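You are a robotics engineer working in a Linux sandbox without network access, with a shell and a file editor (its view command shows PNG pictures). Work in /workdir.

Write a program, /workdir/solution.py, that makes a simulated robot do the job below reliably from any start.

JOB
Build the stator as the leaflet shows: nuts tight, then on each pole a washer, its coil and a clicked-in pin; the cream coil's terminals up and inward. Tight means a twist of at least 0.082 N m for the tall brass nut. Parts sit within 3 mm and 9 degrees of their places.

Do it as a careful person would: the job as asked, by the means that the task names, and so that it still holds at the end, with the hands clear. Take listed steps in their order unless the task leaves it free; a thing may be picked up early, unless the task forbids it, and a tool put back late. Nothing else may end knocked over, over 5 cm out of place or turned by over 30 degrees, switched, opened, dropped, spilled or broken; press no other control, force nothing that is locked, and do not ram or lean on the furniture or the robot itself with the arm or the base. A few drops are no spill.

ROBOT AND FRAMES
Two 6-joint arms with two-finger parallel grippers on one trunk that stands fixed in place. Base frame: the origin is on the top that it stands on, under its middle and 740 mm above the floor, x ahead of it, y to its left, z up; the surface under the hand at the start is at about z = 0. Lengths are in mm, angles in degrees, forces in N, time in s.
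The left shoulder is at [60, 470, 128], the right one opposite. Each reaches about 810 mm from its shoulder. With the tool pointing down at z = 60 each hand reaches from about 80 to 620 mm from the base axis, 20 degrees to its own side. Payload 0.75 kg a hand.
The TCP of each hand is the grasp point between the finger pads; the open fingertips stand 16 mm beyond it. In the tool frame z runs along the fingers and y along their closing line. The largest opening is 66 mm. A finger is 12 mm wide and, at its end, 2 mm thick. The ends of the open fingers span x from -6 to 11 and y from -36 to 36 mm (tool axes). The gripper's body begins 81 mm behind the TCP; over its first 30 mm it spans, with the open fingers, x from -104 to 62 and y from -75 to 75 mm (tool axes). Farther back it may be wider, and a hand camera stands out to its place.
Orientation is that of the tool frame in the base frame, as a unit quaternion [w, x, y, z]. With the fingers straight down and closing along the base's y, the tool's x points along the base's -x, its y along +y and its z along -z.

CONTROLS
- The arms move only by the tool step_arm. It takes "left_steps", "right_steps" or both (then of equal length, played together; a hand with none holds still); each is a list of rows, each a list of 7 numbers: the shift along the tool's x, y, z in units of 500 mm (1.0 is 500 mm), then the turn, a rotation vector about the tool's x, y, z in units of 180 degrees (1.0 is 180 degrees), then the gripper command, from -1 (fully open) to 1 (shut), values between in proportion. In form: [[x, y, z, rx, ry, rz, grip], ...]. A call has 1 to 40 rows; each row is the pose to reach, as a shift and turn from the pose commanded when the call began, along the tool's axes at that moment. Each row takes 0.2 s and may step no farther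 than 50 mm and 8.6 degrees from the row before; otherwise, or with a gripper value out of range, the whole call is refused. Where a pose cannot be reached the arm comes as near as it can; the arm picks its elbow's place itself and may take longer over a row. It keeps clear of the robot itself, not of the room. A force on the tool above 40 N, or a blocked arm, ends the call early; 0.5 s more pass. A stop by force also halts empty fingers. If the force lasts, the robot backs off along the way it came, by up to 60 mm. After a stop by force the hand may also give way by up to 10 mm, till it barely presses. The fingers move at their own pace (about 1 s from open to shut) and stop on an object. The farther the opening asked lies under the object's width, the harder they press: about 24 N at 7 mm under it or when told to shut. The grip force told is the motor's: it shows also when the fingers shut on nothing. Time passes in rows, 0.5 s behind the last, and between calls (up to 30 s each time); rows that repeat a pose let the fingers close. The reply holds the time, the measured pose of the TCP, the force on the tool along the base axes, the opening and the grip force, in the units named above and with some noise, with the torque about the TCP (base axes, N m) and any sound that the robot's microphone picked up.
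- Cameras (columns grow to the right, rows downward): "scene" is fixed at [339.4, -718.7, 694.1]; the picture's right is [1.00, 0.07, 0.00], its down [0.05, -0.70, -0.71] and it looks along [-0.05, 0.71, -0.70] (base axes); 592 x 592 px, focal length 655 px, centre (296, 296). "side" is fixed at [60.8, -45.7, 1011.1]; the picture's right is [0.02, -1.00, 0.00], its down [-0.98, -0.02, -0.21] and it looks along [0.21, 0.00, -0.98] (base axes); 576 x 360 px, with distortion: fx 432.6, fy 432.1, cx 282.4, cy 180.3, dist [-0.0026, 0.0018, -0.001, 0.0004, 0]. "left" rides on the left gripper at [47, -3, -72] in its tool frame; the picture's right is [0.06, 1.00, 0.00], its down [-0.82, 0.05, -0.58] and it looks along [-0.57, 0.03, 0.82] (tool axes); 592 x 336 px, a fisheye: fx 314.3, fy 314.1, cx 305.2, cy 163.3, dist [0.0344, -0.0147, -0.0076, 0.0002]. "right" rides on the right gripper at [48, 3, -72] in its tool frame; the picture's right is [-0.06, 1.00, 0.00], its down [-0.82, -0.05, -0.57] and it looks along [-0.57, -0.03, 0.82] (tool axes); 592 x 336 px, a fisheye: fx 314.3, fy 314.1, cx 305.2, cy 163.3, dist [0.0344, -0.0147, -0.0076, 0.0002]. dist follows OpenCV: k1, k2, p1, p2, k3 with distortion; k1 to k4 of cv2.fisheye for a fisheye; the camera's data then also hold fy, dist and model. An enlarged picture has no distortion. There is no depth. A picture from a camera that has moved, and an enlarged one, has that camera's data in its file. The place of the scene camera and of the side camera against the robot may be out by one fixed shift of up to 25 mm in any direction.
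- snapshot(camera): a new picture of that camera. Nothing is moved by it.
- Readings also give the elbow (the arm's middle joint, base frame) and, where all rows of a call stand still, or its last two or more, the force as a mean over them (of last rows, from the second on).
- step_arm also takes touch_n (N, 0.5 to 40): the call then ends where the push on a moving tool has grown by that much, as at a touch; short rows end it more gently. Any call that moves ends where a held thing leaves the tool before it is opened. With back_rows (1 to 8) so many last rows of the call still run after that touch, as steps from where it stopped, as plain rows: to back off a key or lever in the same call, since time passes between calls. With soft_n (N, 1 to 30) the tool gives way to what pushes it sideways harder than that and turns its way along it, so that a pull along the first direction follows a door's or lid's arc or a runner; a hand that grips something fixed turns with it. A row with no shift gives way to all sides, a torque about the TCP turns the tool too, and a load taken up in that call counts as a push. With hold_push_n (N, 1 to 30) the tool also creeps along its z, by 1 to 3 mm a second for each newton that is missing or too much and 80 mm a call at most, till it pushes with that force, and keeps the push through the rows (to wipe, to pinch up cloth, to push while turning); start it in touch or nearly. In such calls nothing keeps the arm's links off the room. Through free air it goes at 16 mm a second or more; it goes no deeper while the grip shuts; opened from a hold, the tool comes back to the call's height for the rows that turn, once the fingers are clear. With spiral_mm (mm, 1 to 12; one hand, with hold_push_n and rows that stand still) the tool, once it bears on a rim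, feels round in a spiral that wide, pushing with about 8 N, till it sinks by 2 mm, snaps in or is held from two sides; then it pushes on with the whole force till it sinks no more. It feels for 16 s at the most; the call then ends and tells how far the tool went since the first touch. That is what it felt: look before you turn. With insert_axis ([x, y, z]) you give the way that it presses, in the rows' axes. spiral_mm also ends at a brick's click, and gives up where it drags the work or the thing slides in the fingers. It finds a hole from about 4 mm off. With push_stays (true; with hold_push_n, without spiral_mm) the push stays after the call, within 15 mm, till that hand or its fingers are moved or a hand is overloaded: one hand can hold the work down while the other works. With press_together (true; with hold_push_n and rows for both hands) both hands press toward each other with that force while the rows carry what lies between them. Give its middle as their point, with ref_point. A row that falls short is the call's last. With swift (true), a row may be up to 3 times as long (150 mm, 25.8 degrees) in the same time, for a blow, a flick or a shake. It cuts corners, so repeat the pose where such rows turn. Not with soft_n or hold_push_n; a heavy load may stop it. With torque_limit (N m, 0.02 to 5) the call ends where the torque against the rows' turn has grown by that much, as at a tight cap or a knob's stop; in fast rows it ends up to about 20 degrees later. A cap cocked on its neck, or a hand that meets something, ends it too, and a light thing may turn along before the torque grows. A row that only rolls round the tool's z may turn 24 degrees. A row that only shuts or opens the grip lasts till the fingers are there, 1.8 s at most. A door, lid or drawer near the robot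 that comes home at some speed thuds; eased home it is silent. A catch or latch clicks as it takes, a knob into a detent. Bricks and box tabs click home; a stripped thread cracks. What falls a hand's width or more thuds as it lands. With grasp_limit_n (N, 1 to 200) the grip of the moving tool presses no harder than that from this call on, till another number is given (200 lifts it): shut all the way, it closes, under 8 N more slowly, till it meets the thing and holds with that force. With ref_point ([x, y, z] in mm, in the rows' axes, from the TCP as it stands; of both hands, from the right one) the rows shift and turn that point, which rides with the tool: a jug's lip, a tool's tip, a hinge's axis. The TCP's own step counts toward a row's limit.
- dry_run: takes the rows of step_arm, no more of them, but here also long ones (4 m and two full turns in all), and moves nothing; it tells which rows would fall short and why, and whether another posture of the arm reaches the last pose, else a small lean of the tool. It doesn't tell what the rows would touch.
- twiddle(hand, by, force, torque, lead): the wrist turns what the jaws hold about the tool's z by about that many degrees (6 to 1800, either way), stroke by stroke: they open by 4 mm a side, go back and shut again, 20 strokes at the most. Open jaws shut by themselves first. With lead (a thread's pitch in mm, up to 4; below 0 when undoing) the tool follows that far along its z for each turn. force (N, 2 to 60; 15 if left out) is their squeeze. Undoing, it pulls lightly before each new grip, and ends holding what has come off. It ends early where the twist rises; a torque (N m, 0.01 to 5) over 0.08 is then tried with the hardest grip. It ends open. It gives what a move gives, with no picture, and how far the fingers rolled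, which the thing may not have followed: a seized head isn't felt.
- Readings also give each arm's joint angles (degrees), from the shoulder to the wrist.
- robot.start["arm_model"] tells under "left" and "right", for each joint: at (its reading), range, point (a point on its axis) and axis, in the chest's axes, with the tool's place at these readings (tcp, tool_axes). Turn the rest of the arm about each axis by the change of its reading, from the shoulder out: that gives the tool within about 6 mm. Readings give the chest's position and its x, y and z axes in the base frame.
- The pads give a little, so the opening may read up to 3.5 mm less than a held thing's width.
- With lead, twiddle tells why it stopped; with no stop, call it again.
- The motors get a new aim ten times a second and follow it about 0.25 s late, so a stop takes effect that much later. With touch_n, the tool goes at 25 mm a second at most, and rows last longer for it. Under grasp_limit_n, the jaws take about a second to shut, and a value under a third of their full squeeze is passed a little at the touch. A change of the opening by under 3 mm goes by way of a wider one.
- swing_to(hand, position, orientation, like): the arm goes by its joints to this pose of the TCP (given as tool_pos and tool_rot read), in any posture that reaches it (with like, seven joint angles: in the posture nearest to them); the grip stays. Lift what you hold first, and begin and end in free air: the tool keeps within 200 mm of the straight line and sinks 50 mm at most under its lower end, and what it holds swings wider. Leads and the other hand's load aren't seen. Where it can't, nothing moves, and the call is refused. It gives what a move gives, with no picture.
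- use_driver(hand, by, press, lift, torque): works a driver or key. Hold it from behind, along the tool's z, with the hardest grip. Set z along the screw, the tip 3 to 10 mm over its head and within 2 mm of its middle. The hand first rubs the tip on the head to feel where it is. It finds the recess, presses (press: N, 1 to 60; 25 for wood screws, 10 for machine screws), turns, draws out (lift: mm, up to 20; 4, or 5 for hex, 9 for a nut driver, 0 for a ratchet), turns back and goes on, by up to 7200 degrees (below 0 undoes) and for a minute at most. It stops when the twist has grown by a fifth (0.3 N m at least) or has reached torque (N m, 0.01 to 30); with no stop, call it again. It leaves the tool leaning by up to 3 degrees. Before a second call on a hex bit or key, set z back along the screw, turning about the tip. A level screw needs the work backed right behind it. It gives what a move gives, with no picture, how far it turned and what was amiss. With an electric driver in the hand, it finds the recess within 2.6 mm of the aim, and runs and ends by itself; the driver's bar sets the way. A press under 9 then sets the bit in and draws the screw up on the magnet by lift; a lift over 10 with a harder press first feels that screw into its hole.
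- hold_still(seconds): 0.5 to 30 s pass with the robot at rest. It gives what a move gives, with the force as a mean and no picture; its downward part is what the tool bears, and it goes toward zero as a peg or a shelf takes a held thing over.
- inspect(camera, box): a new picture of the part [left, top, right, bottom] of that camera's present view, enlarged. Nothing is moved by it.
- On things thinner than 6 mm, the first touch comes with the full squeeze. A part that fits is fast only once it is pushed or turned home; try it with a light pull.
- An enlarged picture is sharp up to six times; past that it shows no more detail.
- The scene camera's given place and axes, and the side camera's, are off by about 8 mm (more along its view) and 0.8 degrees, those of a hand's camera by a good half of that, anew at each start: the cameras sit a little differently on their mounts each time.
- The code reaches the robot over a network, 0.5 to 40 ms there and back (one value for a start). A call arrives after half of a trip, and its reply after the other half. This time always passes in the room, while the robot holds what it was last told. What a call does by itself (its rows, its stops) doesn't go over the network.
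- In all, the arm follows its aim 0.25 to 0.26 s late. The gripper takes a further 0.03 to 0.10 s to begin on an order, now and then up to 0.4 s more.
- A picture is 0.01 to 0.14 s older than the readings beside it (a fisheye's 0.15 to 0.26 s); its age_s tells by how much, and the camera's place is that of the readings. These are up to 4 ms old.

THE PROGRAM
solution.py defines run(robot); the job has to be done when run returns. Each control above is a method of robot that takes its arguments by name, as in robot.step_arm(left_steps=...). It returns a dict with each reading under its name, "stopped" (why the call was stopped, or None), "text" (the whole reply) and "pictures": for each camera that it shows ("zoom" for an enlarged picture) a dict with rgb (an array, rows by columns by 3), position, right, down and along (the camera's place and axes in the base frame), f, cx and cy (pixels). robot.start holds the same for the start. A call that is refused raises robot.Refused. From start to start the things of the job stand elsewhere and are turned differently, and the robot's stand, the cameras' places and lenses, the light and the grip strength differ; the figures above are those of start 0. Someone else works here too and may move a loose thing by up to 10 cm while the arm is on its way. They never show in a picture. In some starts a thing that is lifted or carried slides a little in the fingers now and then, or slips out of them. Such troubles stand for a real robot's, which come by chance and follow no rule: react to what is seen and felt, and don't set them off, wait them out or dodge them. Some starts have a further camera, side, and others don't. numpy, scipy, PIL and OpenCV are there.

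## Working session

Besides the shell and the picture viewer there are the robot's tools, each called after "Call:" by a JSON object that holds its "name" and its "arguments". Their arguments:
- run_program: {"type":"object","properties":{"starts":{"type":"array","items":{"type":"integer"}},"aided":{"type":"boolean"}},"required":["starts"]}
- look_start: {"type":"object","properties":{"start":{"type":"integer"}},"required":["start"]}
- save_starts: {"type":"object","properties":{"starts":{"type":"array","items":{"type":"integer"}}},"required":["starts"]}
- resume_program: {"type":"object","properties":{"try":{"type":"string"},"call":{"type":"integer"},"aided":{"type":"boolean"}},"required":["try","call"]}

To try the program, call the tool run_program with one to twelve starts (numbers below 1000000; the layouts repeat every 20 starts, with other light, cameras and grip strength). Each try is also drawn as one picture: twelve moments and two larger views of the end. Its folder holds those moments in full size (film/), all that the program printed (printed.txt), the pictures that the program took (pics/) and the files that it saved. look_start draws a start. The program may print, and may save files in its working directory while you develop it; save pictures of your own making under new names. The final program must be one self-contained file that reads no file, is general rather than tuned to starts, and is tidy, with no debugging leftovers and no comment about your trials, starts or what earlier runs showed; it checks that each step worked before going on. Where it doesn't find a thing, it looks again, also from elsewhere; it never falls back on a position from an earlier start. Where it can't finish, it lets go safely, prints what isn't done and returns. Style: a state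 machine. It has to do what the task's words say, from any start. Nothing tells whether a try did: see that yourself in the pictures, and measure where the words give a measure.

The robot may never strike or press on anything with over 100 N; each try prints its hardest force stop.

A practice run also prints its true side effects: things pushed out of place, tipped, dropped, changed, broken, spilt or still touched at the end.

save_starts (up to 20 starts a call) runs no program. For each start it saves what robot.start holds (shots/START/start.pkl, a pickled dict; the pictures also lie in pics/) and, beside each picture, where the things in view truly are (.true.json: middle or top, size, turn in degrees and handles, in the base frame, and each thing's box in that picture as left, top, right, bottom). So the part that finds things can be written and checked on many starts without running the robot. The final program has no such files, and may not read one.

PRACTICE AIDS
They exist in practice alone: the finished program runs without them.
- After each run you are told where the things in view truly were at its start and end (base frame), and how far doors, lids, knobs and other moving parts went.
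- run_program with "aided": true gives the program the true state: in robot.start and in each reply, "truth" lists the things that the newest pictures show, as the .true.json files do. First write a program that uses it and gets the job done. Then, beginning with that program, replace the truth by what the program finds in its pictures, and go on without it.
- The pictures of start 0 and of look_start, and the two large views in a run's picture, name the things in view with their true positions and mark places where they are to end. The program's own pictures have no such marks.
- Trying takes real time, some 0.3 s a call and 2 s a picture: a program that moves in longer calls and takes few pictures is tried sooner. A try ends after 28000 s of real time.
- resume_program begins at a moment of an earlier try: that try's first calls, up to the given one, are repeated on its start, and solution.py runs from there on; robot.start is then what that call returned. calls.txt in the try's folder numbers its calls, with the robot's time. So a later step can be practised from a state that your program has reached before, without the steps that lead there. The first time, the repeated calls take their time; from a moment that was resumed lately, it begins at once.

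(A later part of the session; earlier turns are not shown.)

```bash
cd /workdir; cat src/k_plan.py src/g_room.py
```

```text
# ---------------------------------------------------------------------------------------------
# Choosing part, arm and grip. A cost of about 1 is comfortable, and inf cannot be done.
# ---------------------------------------------------------------------------------------------

HOVER, STAND_OFF = 34.0, 6.5  # mm above a grasp or seat; mm before a part engages
PICK_MARGIN, RELEASE_MARGIN = 10.0, 5.0  # mm by which the fingers open wider than a part
SET_DOWN_COST = 3.0
SAME_POSTURE = np.array([6, 12, 12, 12, 12, 20])  # degrees; one that was tried in vain costs more
FINGER_POINTS = finger_points(0.0)
FINGER_SIDES = np.repeat([0.5, -0.5], len(FINGER_POINTS) // 2)[:, None] * [0, 1, 0]


def lack(value, wanted, scale):
    return (np.maximum(wanted - value, 0) / scale) ** 2


def arm_cost(arm, tools, blocks, burden):
    """The cost of working with the tool at each of these poses, coming from above;
    burden: the N m that a load puts on the shoulder."""
    cost = np.full(len(tools), np.inf)
    lean = np.arccos(np.clip(-tools[:, 2, 2], -1, 1)) / RAD
    rows = np.flatnonzero((lean < 62) & (np.abs(tools[:, 2, 1]) < 0.42))
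    q, spare = arm.solve(np.array([tools[rows], shift(z=HOVER) @ tools[rows]]))
    spare, slack, wrist = spare.min(0), arm.links.slack(q).min(0), q[..., 4].min(0)
    power = STRENGTH + arm.own_torques(q[0])[:, 1] - burden
    ok = (spare > 2) & (slack > 5) & (wrist > 14) & (power > 0) & (np.abs(q[0] - q[1]).max(-1) < 40)
    if ok.any():
        rows, room = rows[ok], body_room(arm, q[0, ok], blocks)
        reach = norm(tools[rows, :3, 3] - arm.links.shoulder)
        again = sum(np.abs((q[0, ok] - other) / SAME_POSTURE).max(1) < 1 for other in arm.tried)
        cost[rows] = ((lean[rows] / 25) ** 2 + (reach / 650) ** 2 + lack(spare[ok], 22, 7) + lack(slack[ok], 25, 10)
                      + lack(wrist[ok], 30, 12) + lack(power[ok], 0.9, 0.3) + lack(room, 20, 8) + 1.5 * again)
        cost[rows[room < 3]] = np.inf
    return cost


def leverage(arm, pose):
    """N m on the shoulder for each N that hangs at a pose."""
    return norm((pose[:3, 3] - arm.links.shoulder)[:2]) * 1e-3


def finger_room(tools, widths, margin, blocks):
    """Room round fingers that are shut on these widths, or open by a margin more."""
    points = np.hstack([FINGER_POINTS + FINGER_SIDES * (widths + extra)[:, None, None] for extra in (0.5, margin)])
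    points = placed(tools, points)
    return np.minimum(clearance(points, blocks, most=3.2), points[..., 2].min(1)) if len(tools) else np.zeros(0)


def loose_cost(arm, pose, grips, widths, blocks, margin=PICK_MARGIN, least=0.5, weight=0.0):
    """The cost of taking or leaving a part at a pose, for each grip."""
    cost = arm_cost(arm, pose @ grips, blocks, weight * leverage(arm, pose))
    rows = np.flatnonzero(cost < np.inf)
    tight, wide = (finger_room(pose @ grips[rows], widths[rows], extra, blocks) for extra in (min(margin, 4), margin))
    cost[rows] += np.where(tight < least, np.inf, lack(wide, least + 2.5, 1.5))
    return cost


def seat_cost(arm, kind, seat, grips, widths, blocks):
    """The cost of bringing a part to its seat, for each grip; and how short the fingers must stop."""
    way = kind.way
    cost = np.maximum(arm_cost(arm, seat @ grips, blocks, kind.weight * leverage(arm, seat)),
                      loose_cost(arm, way.at(seat, way.entry + STAND_OFF), grips, widths, blocks, 1.0))
    slant = np.arccos(unit((seat @ grips @ arm.mount)[:, :3, 3] - seat[:3, 3])[:, 2]) / RAD
    cost += lack(slant, 38, 12) + lack(62, slant, 10)
    stops, room = np.full(len(grips), np.inf), np.zeros(len(grips))
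    for depth in np.arange(0, min(way.entry - way.engaged, 14), 1.5):
        rows = np.flatnonzero((cost < np.inf) & (stops == np.inf))
        room[rows] = finger_room(way.at(seat, depth) @ grips[rows], widths[rows], RELEASE_MARGIN, blocks)
        stops[rows[room[rows] > 0]] = depth
    return cost + np.where(stops > 0, 2.5 + stops / 6, lack(room, 2.5, 1.5)), stops


class Task:
    """One grasp. The part goes to its seat, or to a spot on the way; if it is on its seat, it goes home."""

    def __init__(self, arm, part, seat, grip, hold, spot=None):
        self.arm, self.part, self.seat, self.grip, self.hold, self.spot = arm, part, seat, grip, hold, spot
        self.held, self.target, self.stop, self.misses, self.clicks = None, None, 0.0, 0, arm.clicks


class Planner:
    """Works on tables of costs by arm, symmetry and grip; all but the symmetry stay the same in a task."""

    def __init__(self, bench, kind):
        self.bench, self.kind, self.arms = bench, kind, bench.arms
        self.grips = (kind.twins[:, None] @ kind.grips).reshape(-1, 4, 4)
        self.widths = np.tile([hold.width for hold in kind.holds], len(kind.twins))
        self.own = np.array([hold.cost for hold in kind.holds])
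        self.carrying = self.own + [np.inf if hold.use else 0 for hold in kind.holds]
        self.stages = None

    def table(self, cost_of):
        return np.array([cost_of(arm) for arm in self.arms]).reshape(2, len(self.kind.twins), -1)

    def loose(self, pose, part=None):
        blocks = self.bench.blocks(part)
        return self.table(lambda arm: loose_cost(arm, pose, self.grips, self.widths, blocks, weight=self.kind.weight))

    def seated(self, seat, part=None):
        pose, blocks = self.bench.seat_pose(seat), self.bench.blocks(part)
        return self.table(lambda arm: seat_cost(arm, self.kind, pose, self.grips, self.widths, blocks)[0])

    def free_spots(self, count=7):
        """Clear places on the table, first those that both arms reach best."""
        points = lattice(np.arange(110, 500, 20), self.bench.fixture[1, 3] + np.arange(-280, 281, 20), [8])
        room = np.min([block.distance(points) for block in self.bench.blocks()], 0)
        points = points[room > min(self.kind.size + 22, 74)]
        far = np.max([norm(points - arm.links.shoulder) for arm in self.arms], 0) + lack(norm(points), 170, 5)
        spots = []
        for point in points[np.argsort(far)]:
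            if len(spots) < count and all(norm(point - spot) > 70 for spot in spots):
                spots.append(point)
        return [shift(*spot[:2]) for spot in spots]

    def staging(self):
        """Poses in which the part can be set down, and the cost of holding it there."""
        if self.stages is None:
            poses = [spot @ pose for spot in self.free_spots() for rest in self.kind.stands
                     for pose in self.kind.stances(rest, 20)]
            self.stages = poses, np.array([self.loose(pose) for pose in poses])
        return self.stages

    def by_stage(self, seated):
        """For each stage, the cost of taking the part from there to its seat, by one more stage at most."""
        costs = self.staging()[1].min(2)
        onward = (costs + self.carrying + seated).min((1, 2)) + SET_DOWN_COST
        seated = np.minimum(seated, (costs + onward[:, None, None]).min(0))
        return (costs + self.carrying + seated).min((1, 2)) + SET_DOWN_COST

    def route(self, part, seat, taking, seating):
        """The cheapest task that brings a part to or towards a seat, and its cost."""
        begin = taking.min(1) + self.carrying
        cost, ending, spot = begin + seating.min(1), seating, None
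        if cost.min() > 7 + 4 * part.set_downs and self.kind.stands and self.staging()[0]:
            poses, costs = self.staging()
            staged = begin + costs.min(2) + self.by_stage(seating.min(1))[:, None, None] + 4 * part.set_downs
            if staged.min() < cost.min():
                k = staged.min((1, 2)).argmin()
                cost, ending, spot = staged[k], costs[k], poses[k]
        side, k = np.unravel_index(cost.argmin(), cost.shape)
        first, last = (self.kind.twins[costs[side, :, k].argmin()] for costs in (taking, ending))
        task = Task(self.arms[side], part, seat, last @ self.kind.grips[k], self.kind.holds[k], spot)
        return cost.min(), task, part.pose @ first @ inv(last)

    def bring(self, parts, seats):
        """Pairs loose parts with open seats. Gives the easiest pair's task, or a part that has none."""
        takings, seatings = [self.loose(part.pose, part) for part in parts], [self.seated(seat) for seat in seats]
        routes = [[self.route(part, seat, taking, seating) for seat, seating in zip(seats, seatings)]
                  for part, taking in zip(parts, takings)]
        costs = np.minimum([[route[0] for route in row] for row in routes], 1e3)
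        row, column = min(zip(*linear_sum_assignment(costs)), key=lambda pair: costs[pair])
        self.dbg=costs
        if costs[row, column] == 1e3:
            return None, parts[row]
        _, task, task.part.pose = routes[row][column]
        return task, task.part

    def finish(self, seat):
        """The task that pushes or screws home a part that is on its seat."""
        part, blocks, home = seat.part, self.bench.blocks(seat.part), self.bench.seat_pose(seat)
        home = home @ turn(z=heading((inv(home) @ part.pose)[:, 0])) if self.kind is NUT else home
        cost = self.own + self.table(lambda arm: sum(
            loose_cost(arm, pose, self.grips, self.widths, blocks, RELEASE_MARGIN + 2, least)
            for pose, least in ((part.pose, 0.0), (home, -1.2))))
        if self.kind is NUT:
            cost += [0 if hold.use == ("tighten" if part.snug else "screw") else np.inf for hold in self.kind.holds]
        side, twin, k = np.unravel_index(cost.argmin(), cost.shape)
        grip = self.kind.twins[twin] @ self.kind.grips[k]
        self.dbg=cost.min()
        return Task(self.arms[side], part, seat, grip, self.kind.holds[k]) if cost.min() < np.inf else None

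    def reseat(self, task, seats):
        """Settles to which seat, and turned which way, a held part goes; tells whether any will do."""
        grips, blocks = self.kind.twins @ inv(task.held), self.bench.blocks(task.part)
        widths = np.full(len(grips), task.hold.width)
        seats = sorted(seats, key=lambda seat: seat is not task.seat)
        costs, stops = np.swapaxes([seat_cost(task.arm, self.kind, self.bench.seat_pose(seat), grips, widths, blocks)
                                    for seat in seats], 0, 1)
        costs[0, 0] -= 5
        row, k = np.unravel_index(costs.argmin(), costs.shape)
        task.seat, task.held, task.stop = seats[row], inv(grips[k]), stops[row, k]
        return costs.min() < np.inf

    def put_aside(self, task):
        """A pose on the table in which the part can be left as it is held now; if need be, one that topples."""
        grip, width, blocks = inv(task.held), np.array([task.hold.width]), self.bench.blocks(task.part)
        hanging = turn(y=180) @ frame(task.held[:3, :3])
        hanging = shift(z=-carry(hanging, self.kind.corners)[:, 2].min()) @ hanging
        for rests in (self.kind.stands, self.kind.rests[1:], [hanging]):
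            poses = np.array([turn(z=yaw) @ rest @ twin for yaw in range(0, 360, 30) for rest in rests
                              for twin in self.kind.twins])
            for spot in self.free_spots(12) if rests else ():
                cost = loose_cost(task.arm, spot, poses @ grip, np.repeat(width, len(poses)), blocks,
                                  RELEASE_MARGIN, -2, self.kind.weight)
                if cost.min() < 12:
                    return spot @ poses[cost.argmin()]
        return None


# ---------------------------------------------------------------------------------------------
# What stands in the way, and moves that keep clear of it.
# ---------------------------------------------------------------------------------------------

class Block:
    """A box about a pose, with its upright edges rounded by radius."""

    def __init__(self, pose, half, radius=0.0):
        self.pose, self.half, self.radius = pose, np.array(half, float), radius

    def moved(self, pose):
        return Block(pose @ self.pose, self.half, self.radius)

    def distance(self, points):
        out = np.abs((points - self.pose[:3, 3]) @ self.pose[:3, :3]) - self.half
        x, y, z = out[..., 0] + self.radius, out[..., 1] + self.radius, out[..., 2]
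        return off_corner(off_corner(x, y) - self.radius, z)

    def corners(self, n=2):
        return carry(self.pose, lattice(*(np.linspace(-h, h, n) for h in self.half)))


def off_corner(a, b):
    """The distance from the quarter of a plane in which both a and b are negative."""
    return np.sqrt(np.maximum(a, 0) ** 2 + np.maximum(b, 0) ** 2) + np.minimum(np.maximum(a, b), 0)


def lattice(*axes):
    return np.array(list(itertools.product(*axes)), float)


def post(radius, low, high, x=0.0, y=0.0):
    return Block(shift(x, y, (low + high) / 2), (radius, radius, (high - low) / 2), radius)


TRUNK = [post(51, 0, 58), post(37, 0, 108), Block(shift(0, 0, 100) @ turn(y=-22) @ shift(z=300), (23, 23, 300), 23)]
FIXTURE_BLOCKS = [Block(shift(z=BASE_Z / 2), (60, 82, BASE_Z / 2)), post(72.3, 8, PLATE_Z), post(26, 0, BOSS_Z)]
FIXTURE_BLOCKS += [post(12.7, 0, HUB_Z)] + [post(6, 0, 11, x, y) for x in (-48, 48) for y in (-70, 70)]
FIXTURE_BLOCKS += [post(2.5, 0, STUD_Z, STUD_RADIUS).moved(turn(z=angle)) for angle in STUDS]

# The hand behind its fingers, as balls: x, y, z in the tool's frame, and radius.
HAND_BALLS = np.vstack([lattice((-14, 14), np.linspace(-63, 63, 7), [-95], [17]),
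                        lattice((-90, -68, -46), (-18, 18), (-112, -136), [19]),
                        lattice([0], [0], (-125, -160, -200), [42]),
                        [[52, 0, -80, 13], [32, 0, -88, 10]]])
FOREARM_RADIUS, AMPLE = 38.0, 30.0  # mm; more room than AMPLE is not measured


def finger_points(width):
    points = []
    for corners in finger_corners(width, -70):
        rings = corners[:4] + (corners[4:] - corners[:4]) * np.array([0, 4, 8, 13, 20, 29, 42, 58, 75])[:, None, None] / 85
        points += [rings, (rings[:, ::2] + rings[:, 1::2]) / 2]
    return np.vstack([p.reshape(-1, 3) for p in points])


OPEN_FINGERS = finger_points(OPEN)


def clearance(points, blocks, radii=0.0, most=5.0):
    """For each set of points or balls (sets x points x 3), the least distance to any block, up to `most` mm."""
    least, girth = np.full(len(points), most), np.reshape(radii, (-1, 1))
    low, high = (points - girth).min(1), (points + girth).max(1)
    for block in blocks:
        middle, extent = block.pose[:3, 3], np.abs(block.pose[:3, :3]) @ block.half
        apart = np.maximum(middle - extent - high, low - middle - extent).max(1)
        near = np.flatnonzero(apart < least)
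        if len(near):
            least[near] = np.minimum(least[near], (block.distance(points[near]) - radii).min(1))
    return least


def placed(poses, points):
    return (poses[:, :3, :3] @ points.swapaxes(-1, -2) + poses[:, :3, 3:]).swapaxes(1, 2)


def body_room(arm, q, blocks):
    """Room left round the hand's body and the forearm, for a stack of joint readings."""
    _, places, poses = arm.links.chain(q + arm.offset)
    forearm = places[:, 2, None] + (places[:, 3] - places[:, 2])[:, None] * np.linspace(0, 0.85, 6)[:, None]
    hand = placed(poses, HAND_BALLS[:, :3])
    foot = post(118, 0, 80, *arm.links.shoulder[:2])
    waist = post(85, 0, 175, *arm.links.shoulder[:2])
    return np.minimum.reduce([clearance(hand, blocks + [foot, waist], HAND_BALLS[:, 3], AMPLE),
                              clearance(forearm, blocks, FOREARM_RADIUS, AMPLE),
                              clearance(placed(poses, OPEN_FINGERS), [foot], 0, AMPLE),
                              (hand[..., 2] - HAND_BALLS[:, 3]).min(1), forearm[..., 2].min(1) - FOREARM_RADIUS])


def free_room(arm, q, blocks, load=None):
    """Room left round the whole hand, with the points of a load, in free air."""
    points = placed(arm.pose(q), OPEN_FINGERS if load is None else np.vstack([finger_points(arm.width), load]))
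    return np.minimum.reduce([clearance(points, blocks, 0, AMPLE), points[..., 2].min(1), body_room(arm, q, blocks)])


def reachable(arm, poses, spare=1.0):
    """Joint readings for a stack of poses, and which of them the arm can take."""
    q, left = arm.solve(poses)
    return q, (left > spare) & (arm.links.slack(q) > 3.5) & (q[..., 4] > 12)


def travel(arm, goal, blocks, clutter, load=None):
    """Goes by the joints to these readings, over raised stations where the direct way is too close
    to the blocks or to a layer of clutter, so many mm high, that may lie anywhere."""
    if not arm.in_step:
        arm.regain_step()
    best, best_path = -np.inf, None
    for route in detours(arm, np.array([arm.q, goal])):
        if arm.links.slack(np.array(route[1:])).min() > 0:
            path = np.vstack([arm.q] + [eased(arm, a, b, arm.weight > 0) for a, b in zip(route, route[1:])])
            gone = np.r_[0, np.cumsum(norm(np.diff(arm.pose(path)[:, :3, 3], axis=0)))]
            rooms = [free_room(arm, path, group, load) for group in (blocks, [Block(EYE, (2000, 2000, clutter))])]
            wanted = [np.minimum(room[0] + slope * gone, room[-1] + slope * (gone[-1] - gone)).clip(max=25) - 3
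                      for room, slope in zip(rooms, (0.1, 0.5))]
            spare = np.subtract(rooms, wanted).min()
            if spare > best and rooms[0].min() > min(rooms[0][0], rooms[0][-1], 6) - 3:
                best, best_path = spare, path[1:]
            if best >= 0:
                break
    if best_path is None:
        raise Stuck(f"the {arm.side} arm has no free way")
    arm.follow(best_path)
    arm.confirm()


def detours(arm, ends):
    def raised(q, height):
        pose = arm.pose(q)
        back = unit((arm.links.shoulder - pose[:3, 3]) * [1, 1, 0])
        for pull in (0, 0.3, 0.7, 1.2):
            q, ok = reachable(arm, shift(*height * (UP + pull * back)) @ pose)
            if ok:
                break
        return q if ok else None

    yield list(ends)
    for heights in ((40, 0), (0, 40), (40, 40), (90, 40), (40, 90), (90, 90), (160, 160)):
        stations = [raised(q, height) for q, height in zip(ends, heights) if height]
        if all(q is not None for q in stations):
            yield [ends[0], *stations, ends[1]]
    folded = [np.r_[q[0], 5, 80, 0, 85, q[5]] for q in ends]
    for height in (40, 90):
        stations = [raised(q, height) for q in ends]
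        yield [q for q in (ends[0], stations[0], *folded, stations[1], ends[1]) if q is not None]


def eased(arm, a, b, gentle):
    """Rows from a to b that gather and lose speed over two rows each."""
    poses = arm.links.tool(np.linspace(a, b, 13))
    steps = np.abs(np.array([gap(p, n) for p, n in zip(poses, poses[1:])]))
    count = 12 * max(norm(steps[:, :3]).max() / 42, norm(steps[:, 3:]).max() / 7.6) * (1.6 if gentle else 1)
    count = int(count + 2.5)
    speed = np.minimum(np.minimum(np.arange(count), np.arange(count)[::-1]) + 1, 3)
    return a + (b - a) * (np.cumsum(speed) / speed.sum())[:, None]


def viewpoints(arm, target, distance, blocks, aside):
    """Joint readings from which the hand camera sees a point, so many degrees aside from the tool's z;
    and for each the direction from the point to the camera."""
    sight = np.array([-np.sin(aside * RAD), 0, np.cos(aside * RAD)])
    leans = [EYE] + [turn(z=way) @ turn(y=tilt) @ turn(z=-way) for tilt in (15, 30, 40) for way in range(0, 360, 45)]
    poses = np.array([shift(*target) @ lean @ turn(z=yaw) @ turn(y=180) @ shift(*-(arm.mount[:3, 3] + distance * sight))
                      for lean in leans for yaw in range(0, 360, 30)])
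    q, ok = reachable(arm, poses, 4)
    q = q[ok]
    q = q[free_room(arm, q, blocks) > 25] if len(q) else q
    return q, unit((arm.pose(q) @ arm.mount)[:, :3, 3] - target)


def effort(arm, q):
    """About how many seconds a move to these readings takes."""
    return np.abs((q - arm.q) / [22, 22, 25, 38, 38, 38]).max(-1)
```

```bash
cd /workdir; cat src/c_view.py src/h_sight.py
```

```text
# ---------------------------------------------------------------------------------------------
# Pictures, and fitting a shape's edges to one.
# ---------------------------------------------------------------------------------------------

BINS = 16


class View:
    """One picture with its lens. Points and poses are given in the camera's own frame."""

    def __init__(self, picture):
        self.rgb = np.ascontiguousarray(picture["rgb"])
        self.size = np.array(self.rgb.shape[1::-1])
        self.f = np.array([picture["f"], picture.get("fy", picture["f"])])
        self.centre = np.array([picture["cx"], picture["cy"]]) - 0.5
        self.fisheye = np.array(picture["dist"], float) if picture.get("model") == "fisheye" else None
        axes = np.array([picture["right"], picture["down"], picture["along"]]).T
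        self.pose = frame(Rotation.from_matrix(axes).as_matrix(), picture["position"])
        self.free = np.ones(self.rgb.shape[:2], bool)
        self.slopes, self.maps, self.tones = {}, {}, None

    def around(self, pixel, half):
        """The part of the picture within so many pixels of one."""
        part = copy.copy(self)
        (left, top), (right, bottom) = (np.clip(np.round(pixel + side * half), 0, self.size).astype(int) for side in (-1, 1))
        part.rgb, part.free = self.rgb[top:bottom, left:right], self.free[top:bottom, left:right]
        part.size, part.centre = np.array(part.rgb.shape[1::-1]), self.centre - (left, top)
        part.slopes, part.maps, part.tones = {}, {}, None
        return part

    def pixels(self, points):
        """Where points of the room lie in the picture."""
        return self.project(carry(inv(self.pose), points))

    def project(self, points):
        points = np.asarray(points, float)
        flat = points[..., :2] / np.maximum(points[..., 2:], 1e-3)
        if self.fisheye is not None:
            radius = np.maximum(norm(flat), 1e-9)
            angle = np.arctan(radius)
            flat = flat * (angle * np.polyval(np.r_[self.fisheye[::-1], 1], angle ** 2) / radius)[..., None]
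        return self.centre + self.f * flat

    def rays(self, pixels):
        flat = (np.asarray(pixels, float) - self.centre) / self.f
        if self.fisheye is not None:
            angle = radius = np.maximum(norm(flat), 1e-9)
            for _ in range(5):
                angle = radius / np.polyval(np.r_[self.fisheye[::-1], 1], angle ** 2)
            flat = flat * (np.tan(np.minimum(angle, 1.5)) / radius)[..., None]
        return unit(np.concatenate([flat, np.ones(flat.shape[:-1] + (1,))], -1))

    def shows(self, pixels, border=3):
        inside = ((pixels >= border) & (pixels <= self.size - 1 - border)).all(-1)
        cells = np.clip(np.round(pixels), 0, self.size - 1).astype(int)
        return inside & self.free[cells[..., 1], cells[..., 0]]

    def slope(self, level):
        """Slopes of brightness and of two hues, in a picture halved `level` times."""
        if level not in self.slopes:
            r, g, b = np.sqrt(self.rgb.astype(np.float32) + 8).transpose(2, 0, 1)
            image = cv2.merge([(r + g + b) / 3, r - g, (r + g) / 2 - b])
            for _ in range(level):
                image = cv2.pyrDown(image)
            image = cv2.GaussianBlur(image, (0, 0), 0.6 if level else 1.0)
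            self.slopes[level] = [cv2.Sobel(image, cv2.CV_32F, 1 - k, k, scale=0.125) for k in (0, 1)]
        return self.slopes[level]

    def edge_maps(self, level):
        """For each direction: how much each pixel looks like an edge that gets lighter that way,
        and after those, how much like an edge across that direction of any kind."""
        if level not in self.maps:
            gx, gy = self.slope(level)
            xx, xy, yy = (gx * gx).sum(2), (gx * gy).sum(2), (gy * gy).sum(2)
            power = xx + yy
            around = cv2.GaussianBlur(power, (0, 0), 2.5)
            strength = power / (power + around + 0.08 ** 2)
            angle = 0.5 * np.arctan2(2 * xy, xx - yy)
            maps = np.full((BINS + BINS // 2, *np.add(angle.shape, 2)), 0.1, np.float32)
            inner = maps[:, 1:-1, 1:-1]
            for k in range(BINS // 2):
                way = np.float32(2 * np.pi * k / BINS)
                plain = strength * np.cos(angle - way) ** 12
                lighter = gx[..., 0] * np.cos(way) + gy[..., 0] * np.sin(way) > 0
                for row, weight in ((k, 1.3 * lighter), (k + BINS // 2, 1.3 * ~lighter), (k + BINS, 1)):
                    inner[row] = cv2.GaussianBlur(np.float32(plain * weight), (0, 0), 0.8)
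            inner[:, ~self.free[::2 ** level, ::2 ** level]] = 0.1
            self.maps[level] = maps
        return self.maps[level]


class Outline:
    """The samples of a shape that a view shows at a pose, with their places in the picture."""

    def __init__(self, view, shape, pose, blockers=(), most=700):
        rows = shape.seen_from(inv(pose)[:3, 3])
        points = carry(pose, rows[:, :3])
        keep = (points[:, 2] > 20) & view.shows(view.project(points))
        self.share = keep.sum() / max(len(keep), 1)
        rows, points = rows[keep], points[keep]
        for other, place in blockers:
            keep = ~other.hides(inv(place)[:3, 3], carry(inv(place), points))
            rows, points = rows[keep], points[keep]
        length = norm(np.cross(rows[:, 3:6] @ pose[:3, :3].T, unit(points)))
        rows = rows[length > 0.25]
        if len(rows) > most:
            rows = rows[np.linspace(0, len(rows) - 1, most).astype(int)]
        self.view, self.rows, self.tone = view, rows, rows[:, 13]
        self.move(pose)

    def move(self, pose):
        """Pixels, normals (towards the lighter side, if known) and their change with a small move."""
        view, rows, rot = self.view, self.rows, pose[:3, :3]
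        points = carry(pose, rows[:, :3])
        self.pixels = view.project(points)
        lens = np.stack([view.project(points + 0.01 * e) - self.pixels for e in np.eye(3)], -1) @ rot / 0.01
        along = unit(np.einsum("nij,nj->ni", lens, rows[:, 3:6]))
        self.normals = np.c_[-along[:, 1], along[:, 0]] * np.where(self.tone < 0, -1, 1)[:, None]
        self.change = np.concatenate([lens, np.cross(rows[:, None, :3], lens) * RAD], -1)

    def score(self, level, offsets):
        """Mean edge evidence for each set of pixel offsets (sets x samples x 2)."""
        maps = self.view.edge_maps(level)
        bins = np.round(np.arctan2(self.normals[:, 1], self.normals[:, 0]) * BINS / (2 * np.pi)).astype(int)
        bins = np.where(self.tone != 0, bins % BINS, BINS + bins % (BINS // 2))
        cells = ((self.pixels.astype(np.float32) + offsets) * np.float32(0.5 ** level) + np.float32(1.5))
        cells = cells.astype(np.int32)
        _, rows, columns = maps.shape
        index = (bins * rows + np.clip(cells[..., 1], 0, rows - 1)) * columns + np.clip(cells[..., 0], 0, columns - 1)
        return maps.ravel()[index].mean(-1)

    def nearest_edges(self, reach):
        """Distance along each normal to the likeliest edge nearby, and how clear that edge is."""
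        steps = np.arange(-reach - 1, reach + 1.1, 0.5)
        along = np.c_[self.normals[:, 1], -self.normals[:, 0]]
        gx, gy = self.view.slope(0)
        sx = sy = 0
        for side in (-1.5, 0, 1.5):
            at = ((self.pixels + side * along)[:, None] + steps[:, None] * self.normals[:, None]).astype(np.float32)
            sx = sx + cv2.remap(gx, at, None, cv2.INTER_LINEAR) / 3
            sy = sy + cv2.remap(gy, at, None, cv2.INTER_LINEAR) / 3
        nx, ny = self.normals.T[:, :, None, None]
        across, skew = sx * nx + sy * ny, norm(sx * ny - sy * nx)
        height = norm(across)
        middle = height[:, 1:-1]
        clear = np.maximum(middle - 1.5 * skew[:, 1:-1], 0)
        clear *= (middle >= height[:, :-2]) & (middle > height[:, 2:])
        clear *= (self.tone == 0)[:, None] | (across[:, 1:-1, 0] > 0)
        clear = clear ** 2 / (clear ** 2 + 0.07 ** 2 + (0.3 * height.max(1, keepdims=True)) ** 2)
        best = (clear / (1 + (2 * steps[1:-1] / reach) ** 2)).argmax(1)
        rows = np.arange(len(best))
        a, b, c = (height[rows, best + k] for k in range(3))
        peak = np.clip(0.25 * (a - c) / np.minimum(a - 2 * b + c, -1e-9), -0.25, 0.25)
        return steps[best + 1] + peak, clear[rows, best]


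class Fit:
    """A shape's pose; how many of its edge samples, and what share of them, lie in the picture;
    and quality: the share of those at which an edge was found."""

    def __init__(self, pose, quality=0.0, count=0, share=0.0, info=None):
        self.pose, self.quality, self.count, self.share = pose, quality, count, share
        self.info = np.zeros((6, 6)) if info is None else info


def search(view, shape, pose, cov, blockers=(), tries=500):
    """Random search, from coarse to fine, for the pose within cov that lies best on edges."""
    rng = np.random.default_rng(0)
    root = np.linalg.cholesky(cov + 1e-8 * np.eye(6))
    mean, width = np.zeros(6), np.eye(6)
    line = Outline(view, shape, pose, blockers, most=220)
    if len(line.rows) < 12:
        return pose
    extent = norm(np.ptp(line.pixels, axis=0))
    for _ in range(14):
        line.move(pose @ nudge(root @ mean))
        steps = rng.standard_normal((tries, 6)) @ width.T
        steps[0] = 0
        offsets = (steps @ (line.change @ root).reshape(-1, 6).T).astype(np.float32).reshape(tries, -1, 2)
        wander = np.sqrt((offsets[:40] ** 2).mean())
        level = int(np.clip(np.log2(min(wander / 2, extent / 35)), 0, 3))
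        score = line.score(level, offsets) - 0.002 * ((mean + steps) ** 2).sum(1)
        best = steps[np.argsort(-score)[:tries // 25]]
        weight = np.linspace(2, 0, len(best)) ** 2
        centre = weight @ best / weight.sum()
        mean = mean + centre
        width = np.linalg.cholesky(0.75 * np.cov((best - centre).T) + 0.2 * width @ width.T + 1e-9 * np.eye(6))
        if wander < 1.0:
            break
    return pose @ nudge(root @ mean)


def refine(view, shape, pose, cov, blockers=(), prior=None):
    """Robust least squares on the distances to nearby edges, held towards the prior pose by cov."""
    prior = pose if prior is None else prior
    stiff = np.linalg.inv(cov + 1e-8 * np.eye(6))
    for k, reach in enumerate((5, 4, 3, 2, 2, 2)):
        if k in (0, 3):
            line = Outline(view, shape, pose, blockers)
        if len(line.rows) < 12:
            return Fit(pose)
        line.move(pose)
        miss, clear = line.nearest_edges(reach)
        slope = np.einsum("ni,nij->nj", line.normals, line.change)
        step = np.zeros(6)
        for _ in range(3):
            weight = clear / (1 + ((miss - slope @ step) / (0.4 * reach)) ** 2) ** 2
            info = slope.T * weight @ slope * 0.5
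            step = np.linalg.solve(info + stiff, 0.5 * slope.T @ (weight * miss) + stiff @ gap(pose, prior))
        pose = pose @ nudge(step)
    found = np.minimum(2.5 * clear, 1) * (np.abs(miss - slope @ step) < 1.2)
    return Fit(pose, float(found.mean()), len(found), line.share, info)


def slide(view, shape, pose, reach, blockers=()):
    """The best level shift of a pose within reach (mm), by trying all; also its score."""
    line = Outline(view, shape, pose, blockers, most=200)
    if len(line.rows) < 12:
        return pose, 0.0
    ways = view.pose[:2, :3]
    scale = view.f[0] / norm(carry(pose, line.rows[:, :3].mean(0)))
    level = int(np.clip(np.log2(min(reach * scale / 8, norm(np.ptp(line.pixels, axis=0)) / 35)), 0, 3))
    steps = np.linspace(-reach, reach, 2 * min(int(reach * scale / 2 ** level) + 1, 22) + 1)
    moves = np.stack(np.meshgrid(steps, steps), -1).reshape(-1, 2) @ ways
    change = line.change[..., :3].reshape(-1, 3).astype(np.float32)
    score = line.score(level, ((moves @ pose[:3, :3]).astype(np.float32) @ change.T).reshape(len(moves), -1, 2))
    return shift(*moves[score.argmax()]) @ pose, float(score.max()) * min(1.0, 0.3 + line.share)


# ---------------------------------------------------------------------------------------------
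# Locating shapes, and learning from the fixture how the joints and cameras are off.
# ---------------------------------------------------------------------------------------------

def locate(view, shape, guesses, cov, reach=0.0, blockers=(), tries=3, boldness=1.0):
    """The best fit near any of these poses in the room; reach: how far sideways it may lie, in mm;
    boldness: the share of cov that is searched for other fits than the nearest."""
    back = inv(view.pose)
    blockers = [(other, back @ place) for other, place in blockers]
    starts = [(back @ guess, 0) for guess in guesses]
    if reach:
        starts = sorted((slide(view, shape, pose, reach, blockers) for pose, _ in starts), key=lambda s: -s[1])[:tries]
    best = Fit(starts[0][0])
    for pose, _ in starts:
        fit = refine(view, shape, search(view, shape, pose, boldness * cov, blockers), cov, blockers, prior=pose)
        best = fit if fit.quality > best.quality else best
    best.pose = view.pose @ best.pose
    return best


class Calibration:
    """For each arm six joint offsets and its camera's move on the mount; then the fixture's x, y and yaw."""

    def __init__(self, arms):
        self.arms, self.sightings, self.prior = arms, [], np.zeros(27)
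        self.width = np.r_[np.tile([1.2, 0.6, 0.6, 3.5, 2.5, 3.5, 5, 5, 5, 0.5, 0.5, 0.5], 2), 80, 80, 6]
        self.values, self.cov = self.prior.copy(), np.diag(self.width ** 2)

    def guess(self, x, y):
        self.prior[24:26] = self.values[24:26] = x, y

    def fixture(self, values=None):
        x, y, yaw = (self.values if values is None else values)[24:]
        return shift(x, y) @ turn(z=yaw)

    def expected(self, values, arm, q):
        """The fixture as the camera should see it at these readings."""
        own = values[12 * self.arms.index(arm):][:12]
        return inv(arm.links.tool(q + own[:6]) @ arm.told_mount @ nudge(own[6:])) @ self.fixture(values)

    def slope(self, arm, q):
        pose, slope = self.expected(self.values, arm, q), np.zeros((6, 27))
        for k in [*range(12 * self.arms.index(arm), 12 * self.arms.index(arm) + 12), 24, 25, 26]:
            slope[:, k] = gap(pose, self.expected(self.values + 1e-3 * np.eye(27)[k], arm, q)) / 1e-3
        return slope

    def doubt(self, arm, q):
        slope = self.slope(arm, q)
        return slope @ self.cov @ slope.T + spread(0.3, 0.2)

    def add(self, arm, view, fit):
        noise = np.linalg.inv(fit.info + 1e-4 * np.eye(6)) + spread(0.25, 0.18)
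        self.sightings.append((arm, view.q, inv(view.pose) @ fit.pose, np.linalg.inv(noise)))
        for k in range(4):
            normal, pull = np.diag(self.width ** -2.0), (self.prior - self.values) / self.width ** 2
            for seer, q, pose, weight in self.sightings:
                miss, slope = gap(self.expected(self.values, seer, q), pose), self.slope(seer, q)
                weight = weight / (1 + miss @ weight @ miss / 30 * (k > 1))
                normal, pull = normal + slope.T @ weight @ slope, pull + slope.T @ weight @ miss
            self.cov = np.linalg.inv(normal)
            self.values = self.values + self.cov @ pull
        for seer, own in zip(self.arms, self.values[:24].reshape(2, 12)):
            seer.offset, seer.mount = own[:6], seer.told_mount @ nudge(own[6:])

    def sight(self, arm, view):
        """Looks for the fixture in a picture and learns from it; tells whether it was found."""
        fixture, doubt = self.fixture(), self.doubt(arm, view.q)
        loose = np.sqrt(np.diag(doubt))
        reach = 3 * loose[:3].max()
        if reach > 7.5:
            places = (-80, 0, 80) if reach > 55 else [0]
            yaws = np.arange(-2, 3) * 0.7 * loose[5] if loose[5] > 2 else [0]
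            guesses = [shift(x, y) @ fixture @ turn(z=yaw) for x, y, yaw in lattice(places, places, yaws)]
            cov = spread(3, (loose[3], loose[4], 2)) + spread((0, 0, min(reach / 3, 10)), 0, inv(fixture) @ view.pose)
            fit = locate(view, FIXTURE, guesses, cov, min(reach, 50), tries=5)
        else:
            fit = locate(view, FIXTURE, [fixture], 3 * doubt + spread(0.5, 0.3))
        found = fit.quality > 0.6 and fit.count > 250
        if found:
            self.add(arm, view, fit)
        return found
```

```bash
cd /workdir; cat dev/harness.py; cat dev/drop.py; cat dev/ed.py; cat dev/sum.py
```

```text
# ======================= development harness (not part of the final program) =======================
import pickle,time,os,glob,traceback,json
np.set_printoptions(precision=2, suppress=True, linewidth=250)
LOG=open('log.txt','a')
def log(*a): print(*a,file=LOG,flush=True)
class Spy:
    def __init__(s,robot,n=0): s.r=robot;s.start=robot.start;s.Refused=robot.Refused;s.n=n;s.last=robot.start;s.t=robot.start['time'];s.tr=open('trace.txt','a')
    def __getattr__(s,name):
        if name.startswith('__'): raise AttributeError(name)
        f=getattr(s.r,name)
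        def g(**k):
            s.n+=1
            r=f(**k)
            if 'time' in r: s.last=r;s.t=r['time']
            side=k.get('hand') or k.get('camera') or ('left' if 'left_steps' in k else 'right' if 'right_steps' in k else JOB[0].arm.side)
            ex=[l for l in r['text'].split('\n') if l and not l.startswith(('left_','right_','chest','time','stops so far','truth','right joints','left joints'))]
            if side+'_tool_pos' in r: print(s.n,'%.1f'%s.t,name,side[0],len(k.get(side+'_steps',())),np.array(r[side+'_tool_pos']),'F',np.array(r[side+'_force']),'M',r[side+'_moment'][2],'w',r[side+'_grip_width'],'g',r[side+'_grasp_force'],'J6',r[side+'_joint angles'][6],{a:b for a,b in k.items() if a in('torque_limit','spiral_mm')} or '',ex or '',file=s.tr,flush=True)
            if name not in('inspect','snapshot') and (ex or r.get('stopped')) and 'torque_limit' not in k: log('     #%d'%s.n,r.get('stopped') or '',[e[:200] for e in ex])
            return r
        return g
JOB=[None];SPY=[None]
def keep(view,name): pickle.dump(dict(view.__dict__,slopes={},maps={},tones=None,rgb=cv2.imencode('.png',view.rgb)[1]),open(name+'.pkl','wb'))
def draw(view,shape,pose,blockers):
    if not hasattr(view,'no'): return
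    back=inv(view.pose);o=Outline(view,shape,back@pose,[(a,back@b) for a,b in blockers],most=260)
    im=IM.setdefault(view.no,view.rgb[:,:,::-1].copy())
    if len(o.rows):
        m,c=o.nearest_edges(2)
        for p,ok in zip(o.pixels,(np.abs(m)<1.2)&(c>0.2)): cv2.circle(im,tuple((p*8).astype(int)),8,(0,255,0) if ok else (0,0,255),-1,cv2.LINE_AA,3)
    cv2.imwrite('v%04d.jpg'%view.no,im)
    for k in list(IM):
        if k!=view.no: del IM[k]
IM={};FITS=[]
_look=Arm.look
def look(self,*a):
    v=_look(self,*a);v.no=SPY[0].n;keep(v,'v%04d'%v.no);cv2.imwrite('v%04d.jpg'%v.no,v.rgb[:,:,::-1]);return v
Arm.look=look
_locate=locate
def locate(view,shape,guesses,cov,reach=0.0,blockers=(),tries=3,boldness=1.0):
    f=_locate(view,shape,guesses,cov,reach,blockers,tries,boldness);FITS.append((f,shape,blockers,f.quality));return f
def traced(cls,name,after):
    f=getattr(cls,name)
    def g(self,*a,**k):
        del FITS[:];pre=copy.copy(JOB[0].task);pp=pre and pre.part.pose;r=f(self,*a,**k);after(self,r,pre,pp,*a);return r
    setattr(cls,name,g)
def best(view,shape):
    L=[x for x in FITS if x[1] is shape]
    if not L: return 'none'
    f,_,bl,q=max(L,key=lambda x:x[0].quality);draw(view,shape,f.pose,bl);return 'v%d q%.2f n%d/%d'%(view.no,f.quality,f.count,len(L))
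traced(Bench,'examine',lambda s,r,pre,pp,view,part:log('   examine',best(view,part.kind.shape),None if r is None else gap(part.pose,r),None if r is None else 'z %.1f'%r[2,3]))
traced(Job,'find_load',lambda s,r,pre,pp,view:log('   load',best(view,s.task.part.kind.shape),gap(inv(pre.held),inv(s.task.held)),'w',s.arm.width))
_seat_in=Job.seat_in
def seat_in(s,view,seat,others=()):
    n=len(FITS);r=_seat_in(s,view,seat,others);L=FITS[n:];f=L[-1];del FITS[n:];draw(view,f[1],f[0].pose,f[2]);log('   base q%.2f n%d/%d'%(f[0].quality,f[0].count,len(L)),*['(%.2f/%d)'%(x[0].quality,x[0].count) for x in L[:-1]],gap(s.bench.seat_pose(seat),r));return r
Job.seat_in=seat_in
traced(Job,'find_on_seat',lambda s,r,pre,pp,view:log('   onseat',best(view,s.task.part.kind.shape),r,r and np.array(s.dbg),'done' if s.task.seat.done else ''))
_disc=Bench.discover
def discover(s,kind,views,wanted):
    r=_disc(s,kind,views,wanted);log('   discover',kind.name,[v.no for v in views][-1:],' '.join('(%.0f,%.0f,%.0f|%.1f q%.2f)'%(*p.pose[:3,3],p.pose[2,2],p.q) for p in r),'' if len(r)==wanted else 'MISSING');return r
Bench.discover=discover
_sight=Calibration.sight
def sight(s,arm,view):
    del FITS[:];r=_sight(s,arm,view);log('   sight',arm.side,r,best(view,FIXTURE),s.values[24:]);return r
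Calibration.sight=sight
_settle=Arm.settle
def settle(s,goal,point=PAD,slack=(0.6,0.6,0.6,1,1,1),axes=np.eye(3),rounds=12):
    n=SPY[0].n;r=_settle(s,goal,point,slack,axes,rounds);log('   settle',r,SPY[0].n-n,s.miss(goal,point,np.ones(6),axes)[0]);return r
Arm.settle=settle
def depthlog(name,cls):
    f=getattr(cls,name)
    def g(s,*a,**k):
        j=JOB[0];d=j.depth();r=f(s,*a,**k);log('   %s %.1f -> %.1f'%(name,d,j.depth()),gap(j.task.target,j.arm.pose()@j.task.held),'F',j.arm.force);return r
    setattr(cls,name,g)
depthlog('slide_on',Job);depthlog('feel',Arm)
_tighten=Job.tighten
def tighten(s):
    del TW[:];r=_tighten(s);log('   tighten',' '.join(TW),np.array(s.task.part.twists),s.task.part.fast);return r
Job.tighten=tighten
_twist=Arm.twist;TW=[]
def twist(s,*a): r=_twist(s,*a);TW.append('%.3f/%.1f'%(r,s.width));return r
Arm.twist=twist
class Pick(pickle.Pickler):
    def persistent_id(s,o):
        if isinstance(o,Spy): return 'robot'
        if isinstance(o,Kind): return o.name
        if isinstance(o,State): return 'state '+o.name
        if isinstance(o,type) and globals().get(o.__name__) is o and o.__module__==Spy.__module__: return 'class '+o.__name__
def restore(robot,path):
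    class U(pickle.Unpickler):
        def persistent_load(s,k): return robot if k=='robot' else globals()[k[6:]] if k.startswith('class ') else State[k[6:]] if k.startswith('state ') else [x for x in KINDS if x.name==k][0]
    return U(open(path,'rb')).load()
def describe(job):
    t=job.task
    if not t: return ''
    lean=np.arccos(np.clip(-((t.part.pose@t.grip)[2,2]),-1,1))/RAD
    return '%s %s (%.0f,%.0f) seat%.0f lean%.0f try%d miss%d%s'%(t.part.kind.name,t.arm.side,*t.part.pose[:2,3],heading(t.seat.place[:,3]),lean,t.seat.tries,t.misses,'' if t.spot is None else ' stage(%.0f,%.0f)'%tuple(t.spot[:2,3]))
RESUME=None;UNTIL=lambda job,state:False
def run(robot):
    robot=SPY[0]=Spy(robot);notes=[]
    if RESUME: robot.n,job,state=restore(robot,RESUME)
    else: job,state=Job(robot),State.CALIBRATE
    JOB[0]=job
    for a in job.arms: a.lens.rgb=a.lens.rgb[:1,:1]
    try:
        while state is not State.FINISH and not UNTIL(job,state):
            log('#%d t%.0f cpu%.0f %s'%(robot.n,robot.t,time.process_time(),state.name),describe(job) if state in(State.FETCH,State.RECOVER,State.CARRY) else '')
            with open('c%04d_%s.ck'%(robot.n,state.value),'wb') as f: Pick(f).dump((robot.n,job,state))
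            if state is State.SEARCH: notes.append('search %s'%job.missing[0].name.split()[0])
            try:
                state=getattr(job,state.value)()
            except (Stuck,robot.Refused) as trouble:
                job.troubles+=1;job.arm.lose_step();log('   TROUBLE',repr(trouble)[:300]);notes.append('#%d %s'%(robot.n,str(trouble)[:70]))
                state=State.RECOVER if job.troubles<MOST_TROUBLES else job.give_up(str(trouble))
        if state is State.FINISH: job.finish()
    except Exception:
        log(traceback.format_exc());print(traceback.format_exc()[-200:])
    log('END #%d t%.0f rss%d'%(robot.n,robot.t,__import__('resource').getrusage(0).ru_maxrss//1024),job.reason);print('; '.join(notes)[-200:]);job.report()

# forced drops: DROPS maps a kind's name to the share of the carry after which the fingers let go
DROPS={}
_follow=Arm.follow
def follow(self,path,*a,**k):
    j=JOB[0];t=j and j.task
    if t and t.held is not None and len(path)>7 and t.part.kind.name in DROPS and __import__('sys')._getframe(1).f_code.co_name=='travel':
        n=max(int(len(path)*DROPS.pop(t.part.kind.name)),1);_follow(self,path[:n]);log('   FORCED DROP',t.part.kind.name,self.pose()[:3,3])
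        self.fingers(t.hold.width+12);self.fingers(0);self.lose_step();raise Stuck('forced drop')
    return _follow(self,path,*a,**k)
Arm.follow=follow
import sys
def rep(f,a,b,n=1):
    p='/workdir/src/'+f.removesuffix('.py')+'.py' if '/' not in f else '/workdir/'+f;s=open(p).read()
    assert s.count(a)>=1,('not found',f,a[:80])
    assert n!=1 or s.count(a)==1,('many',f,a[:80])
    open(p,'w').write(s.replace(a,b))
def between(f,a,b,new):
    p='/workdir/src/'+f.removesuffix('.py')+'.py' if '/' not in f else '/workdir/'+f;s=open(p).read()
    i=s.index(a);j=s.index(b,i+len(a)) if b else len(s)
    open(p,'w').write(s[:i]+new+s[j:])
import sys,glob,re
# per grasp: kind letter, arm, then marks: s stage, m miss, f feel, ! settle failed, ? weak fit, + regrip on seat
for d in sorted(glob.glob(f'/workdir/runs/{sys.argv[1]}_start*'),key=lambda d:int(d.split('start')[1])):
    if len(sys.argv)>2 and d.split('start')[1] not in sys.argv[2:]: continue
    out=[];last=None;miss=0;L=open(d+'/log.txt').read().split('\n')
    for l in L:
        if m:=re.match(r'#(\d+) t\d+ cpu(\d+) FETCH (\w+).*? (left|right) .*seat(-?\d+) lean(\d+) try(\d+)',l):
            key=(m[3],m[5]);miss=0;cpu=m[2]
            out.append(('+' if key==last else ' %s#%s'%(m[3][:3],m[1]))+m[4][0].upper()+('s' if 'stage' in l else ''));last=key
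        elif m:=re.search(r'CARRY.*miss(\d+)',l):
            if int(m[1])>miss: out.append('m');miss=int(m[1])
        elif 'settle False' in l: out.append('!')
        elif l.startswith('   feel'): out.append('f')
        elif 'TROUBLE' in l: out.append('[T]')
        elif ' SEARCH' in l: out.append('[S%s]'%l.split()[0])
        elif (m:=re.match(r'   (load|examine|onseat|base).* q(\d\.\d+)',l)) and float(m[2])<0.6: out.append('?'+m[1][0])
        elif l.startswith('END'): out.append(' '+l+' cpu'+cpu)
        elif 'Traceback' in l: out.append(' CRASH')
        elif 'heard' in l and 'snap' not in l: out.append('[%s]'%l.split('heard:')[1][:12])
    print(d.split('start')[1],''.join(out))
```

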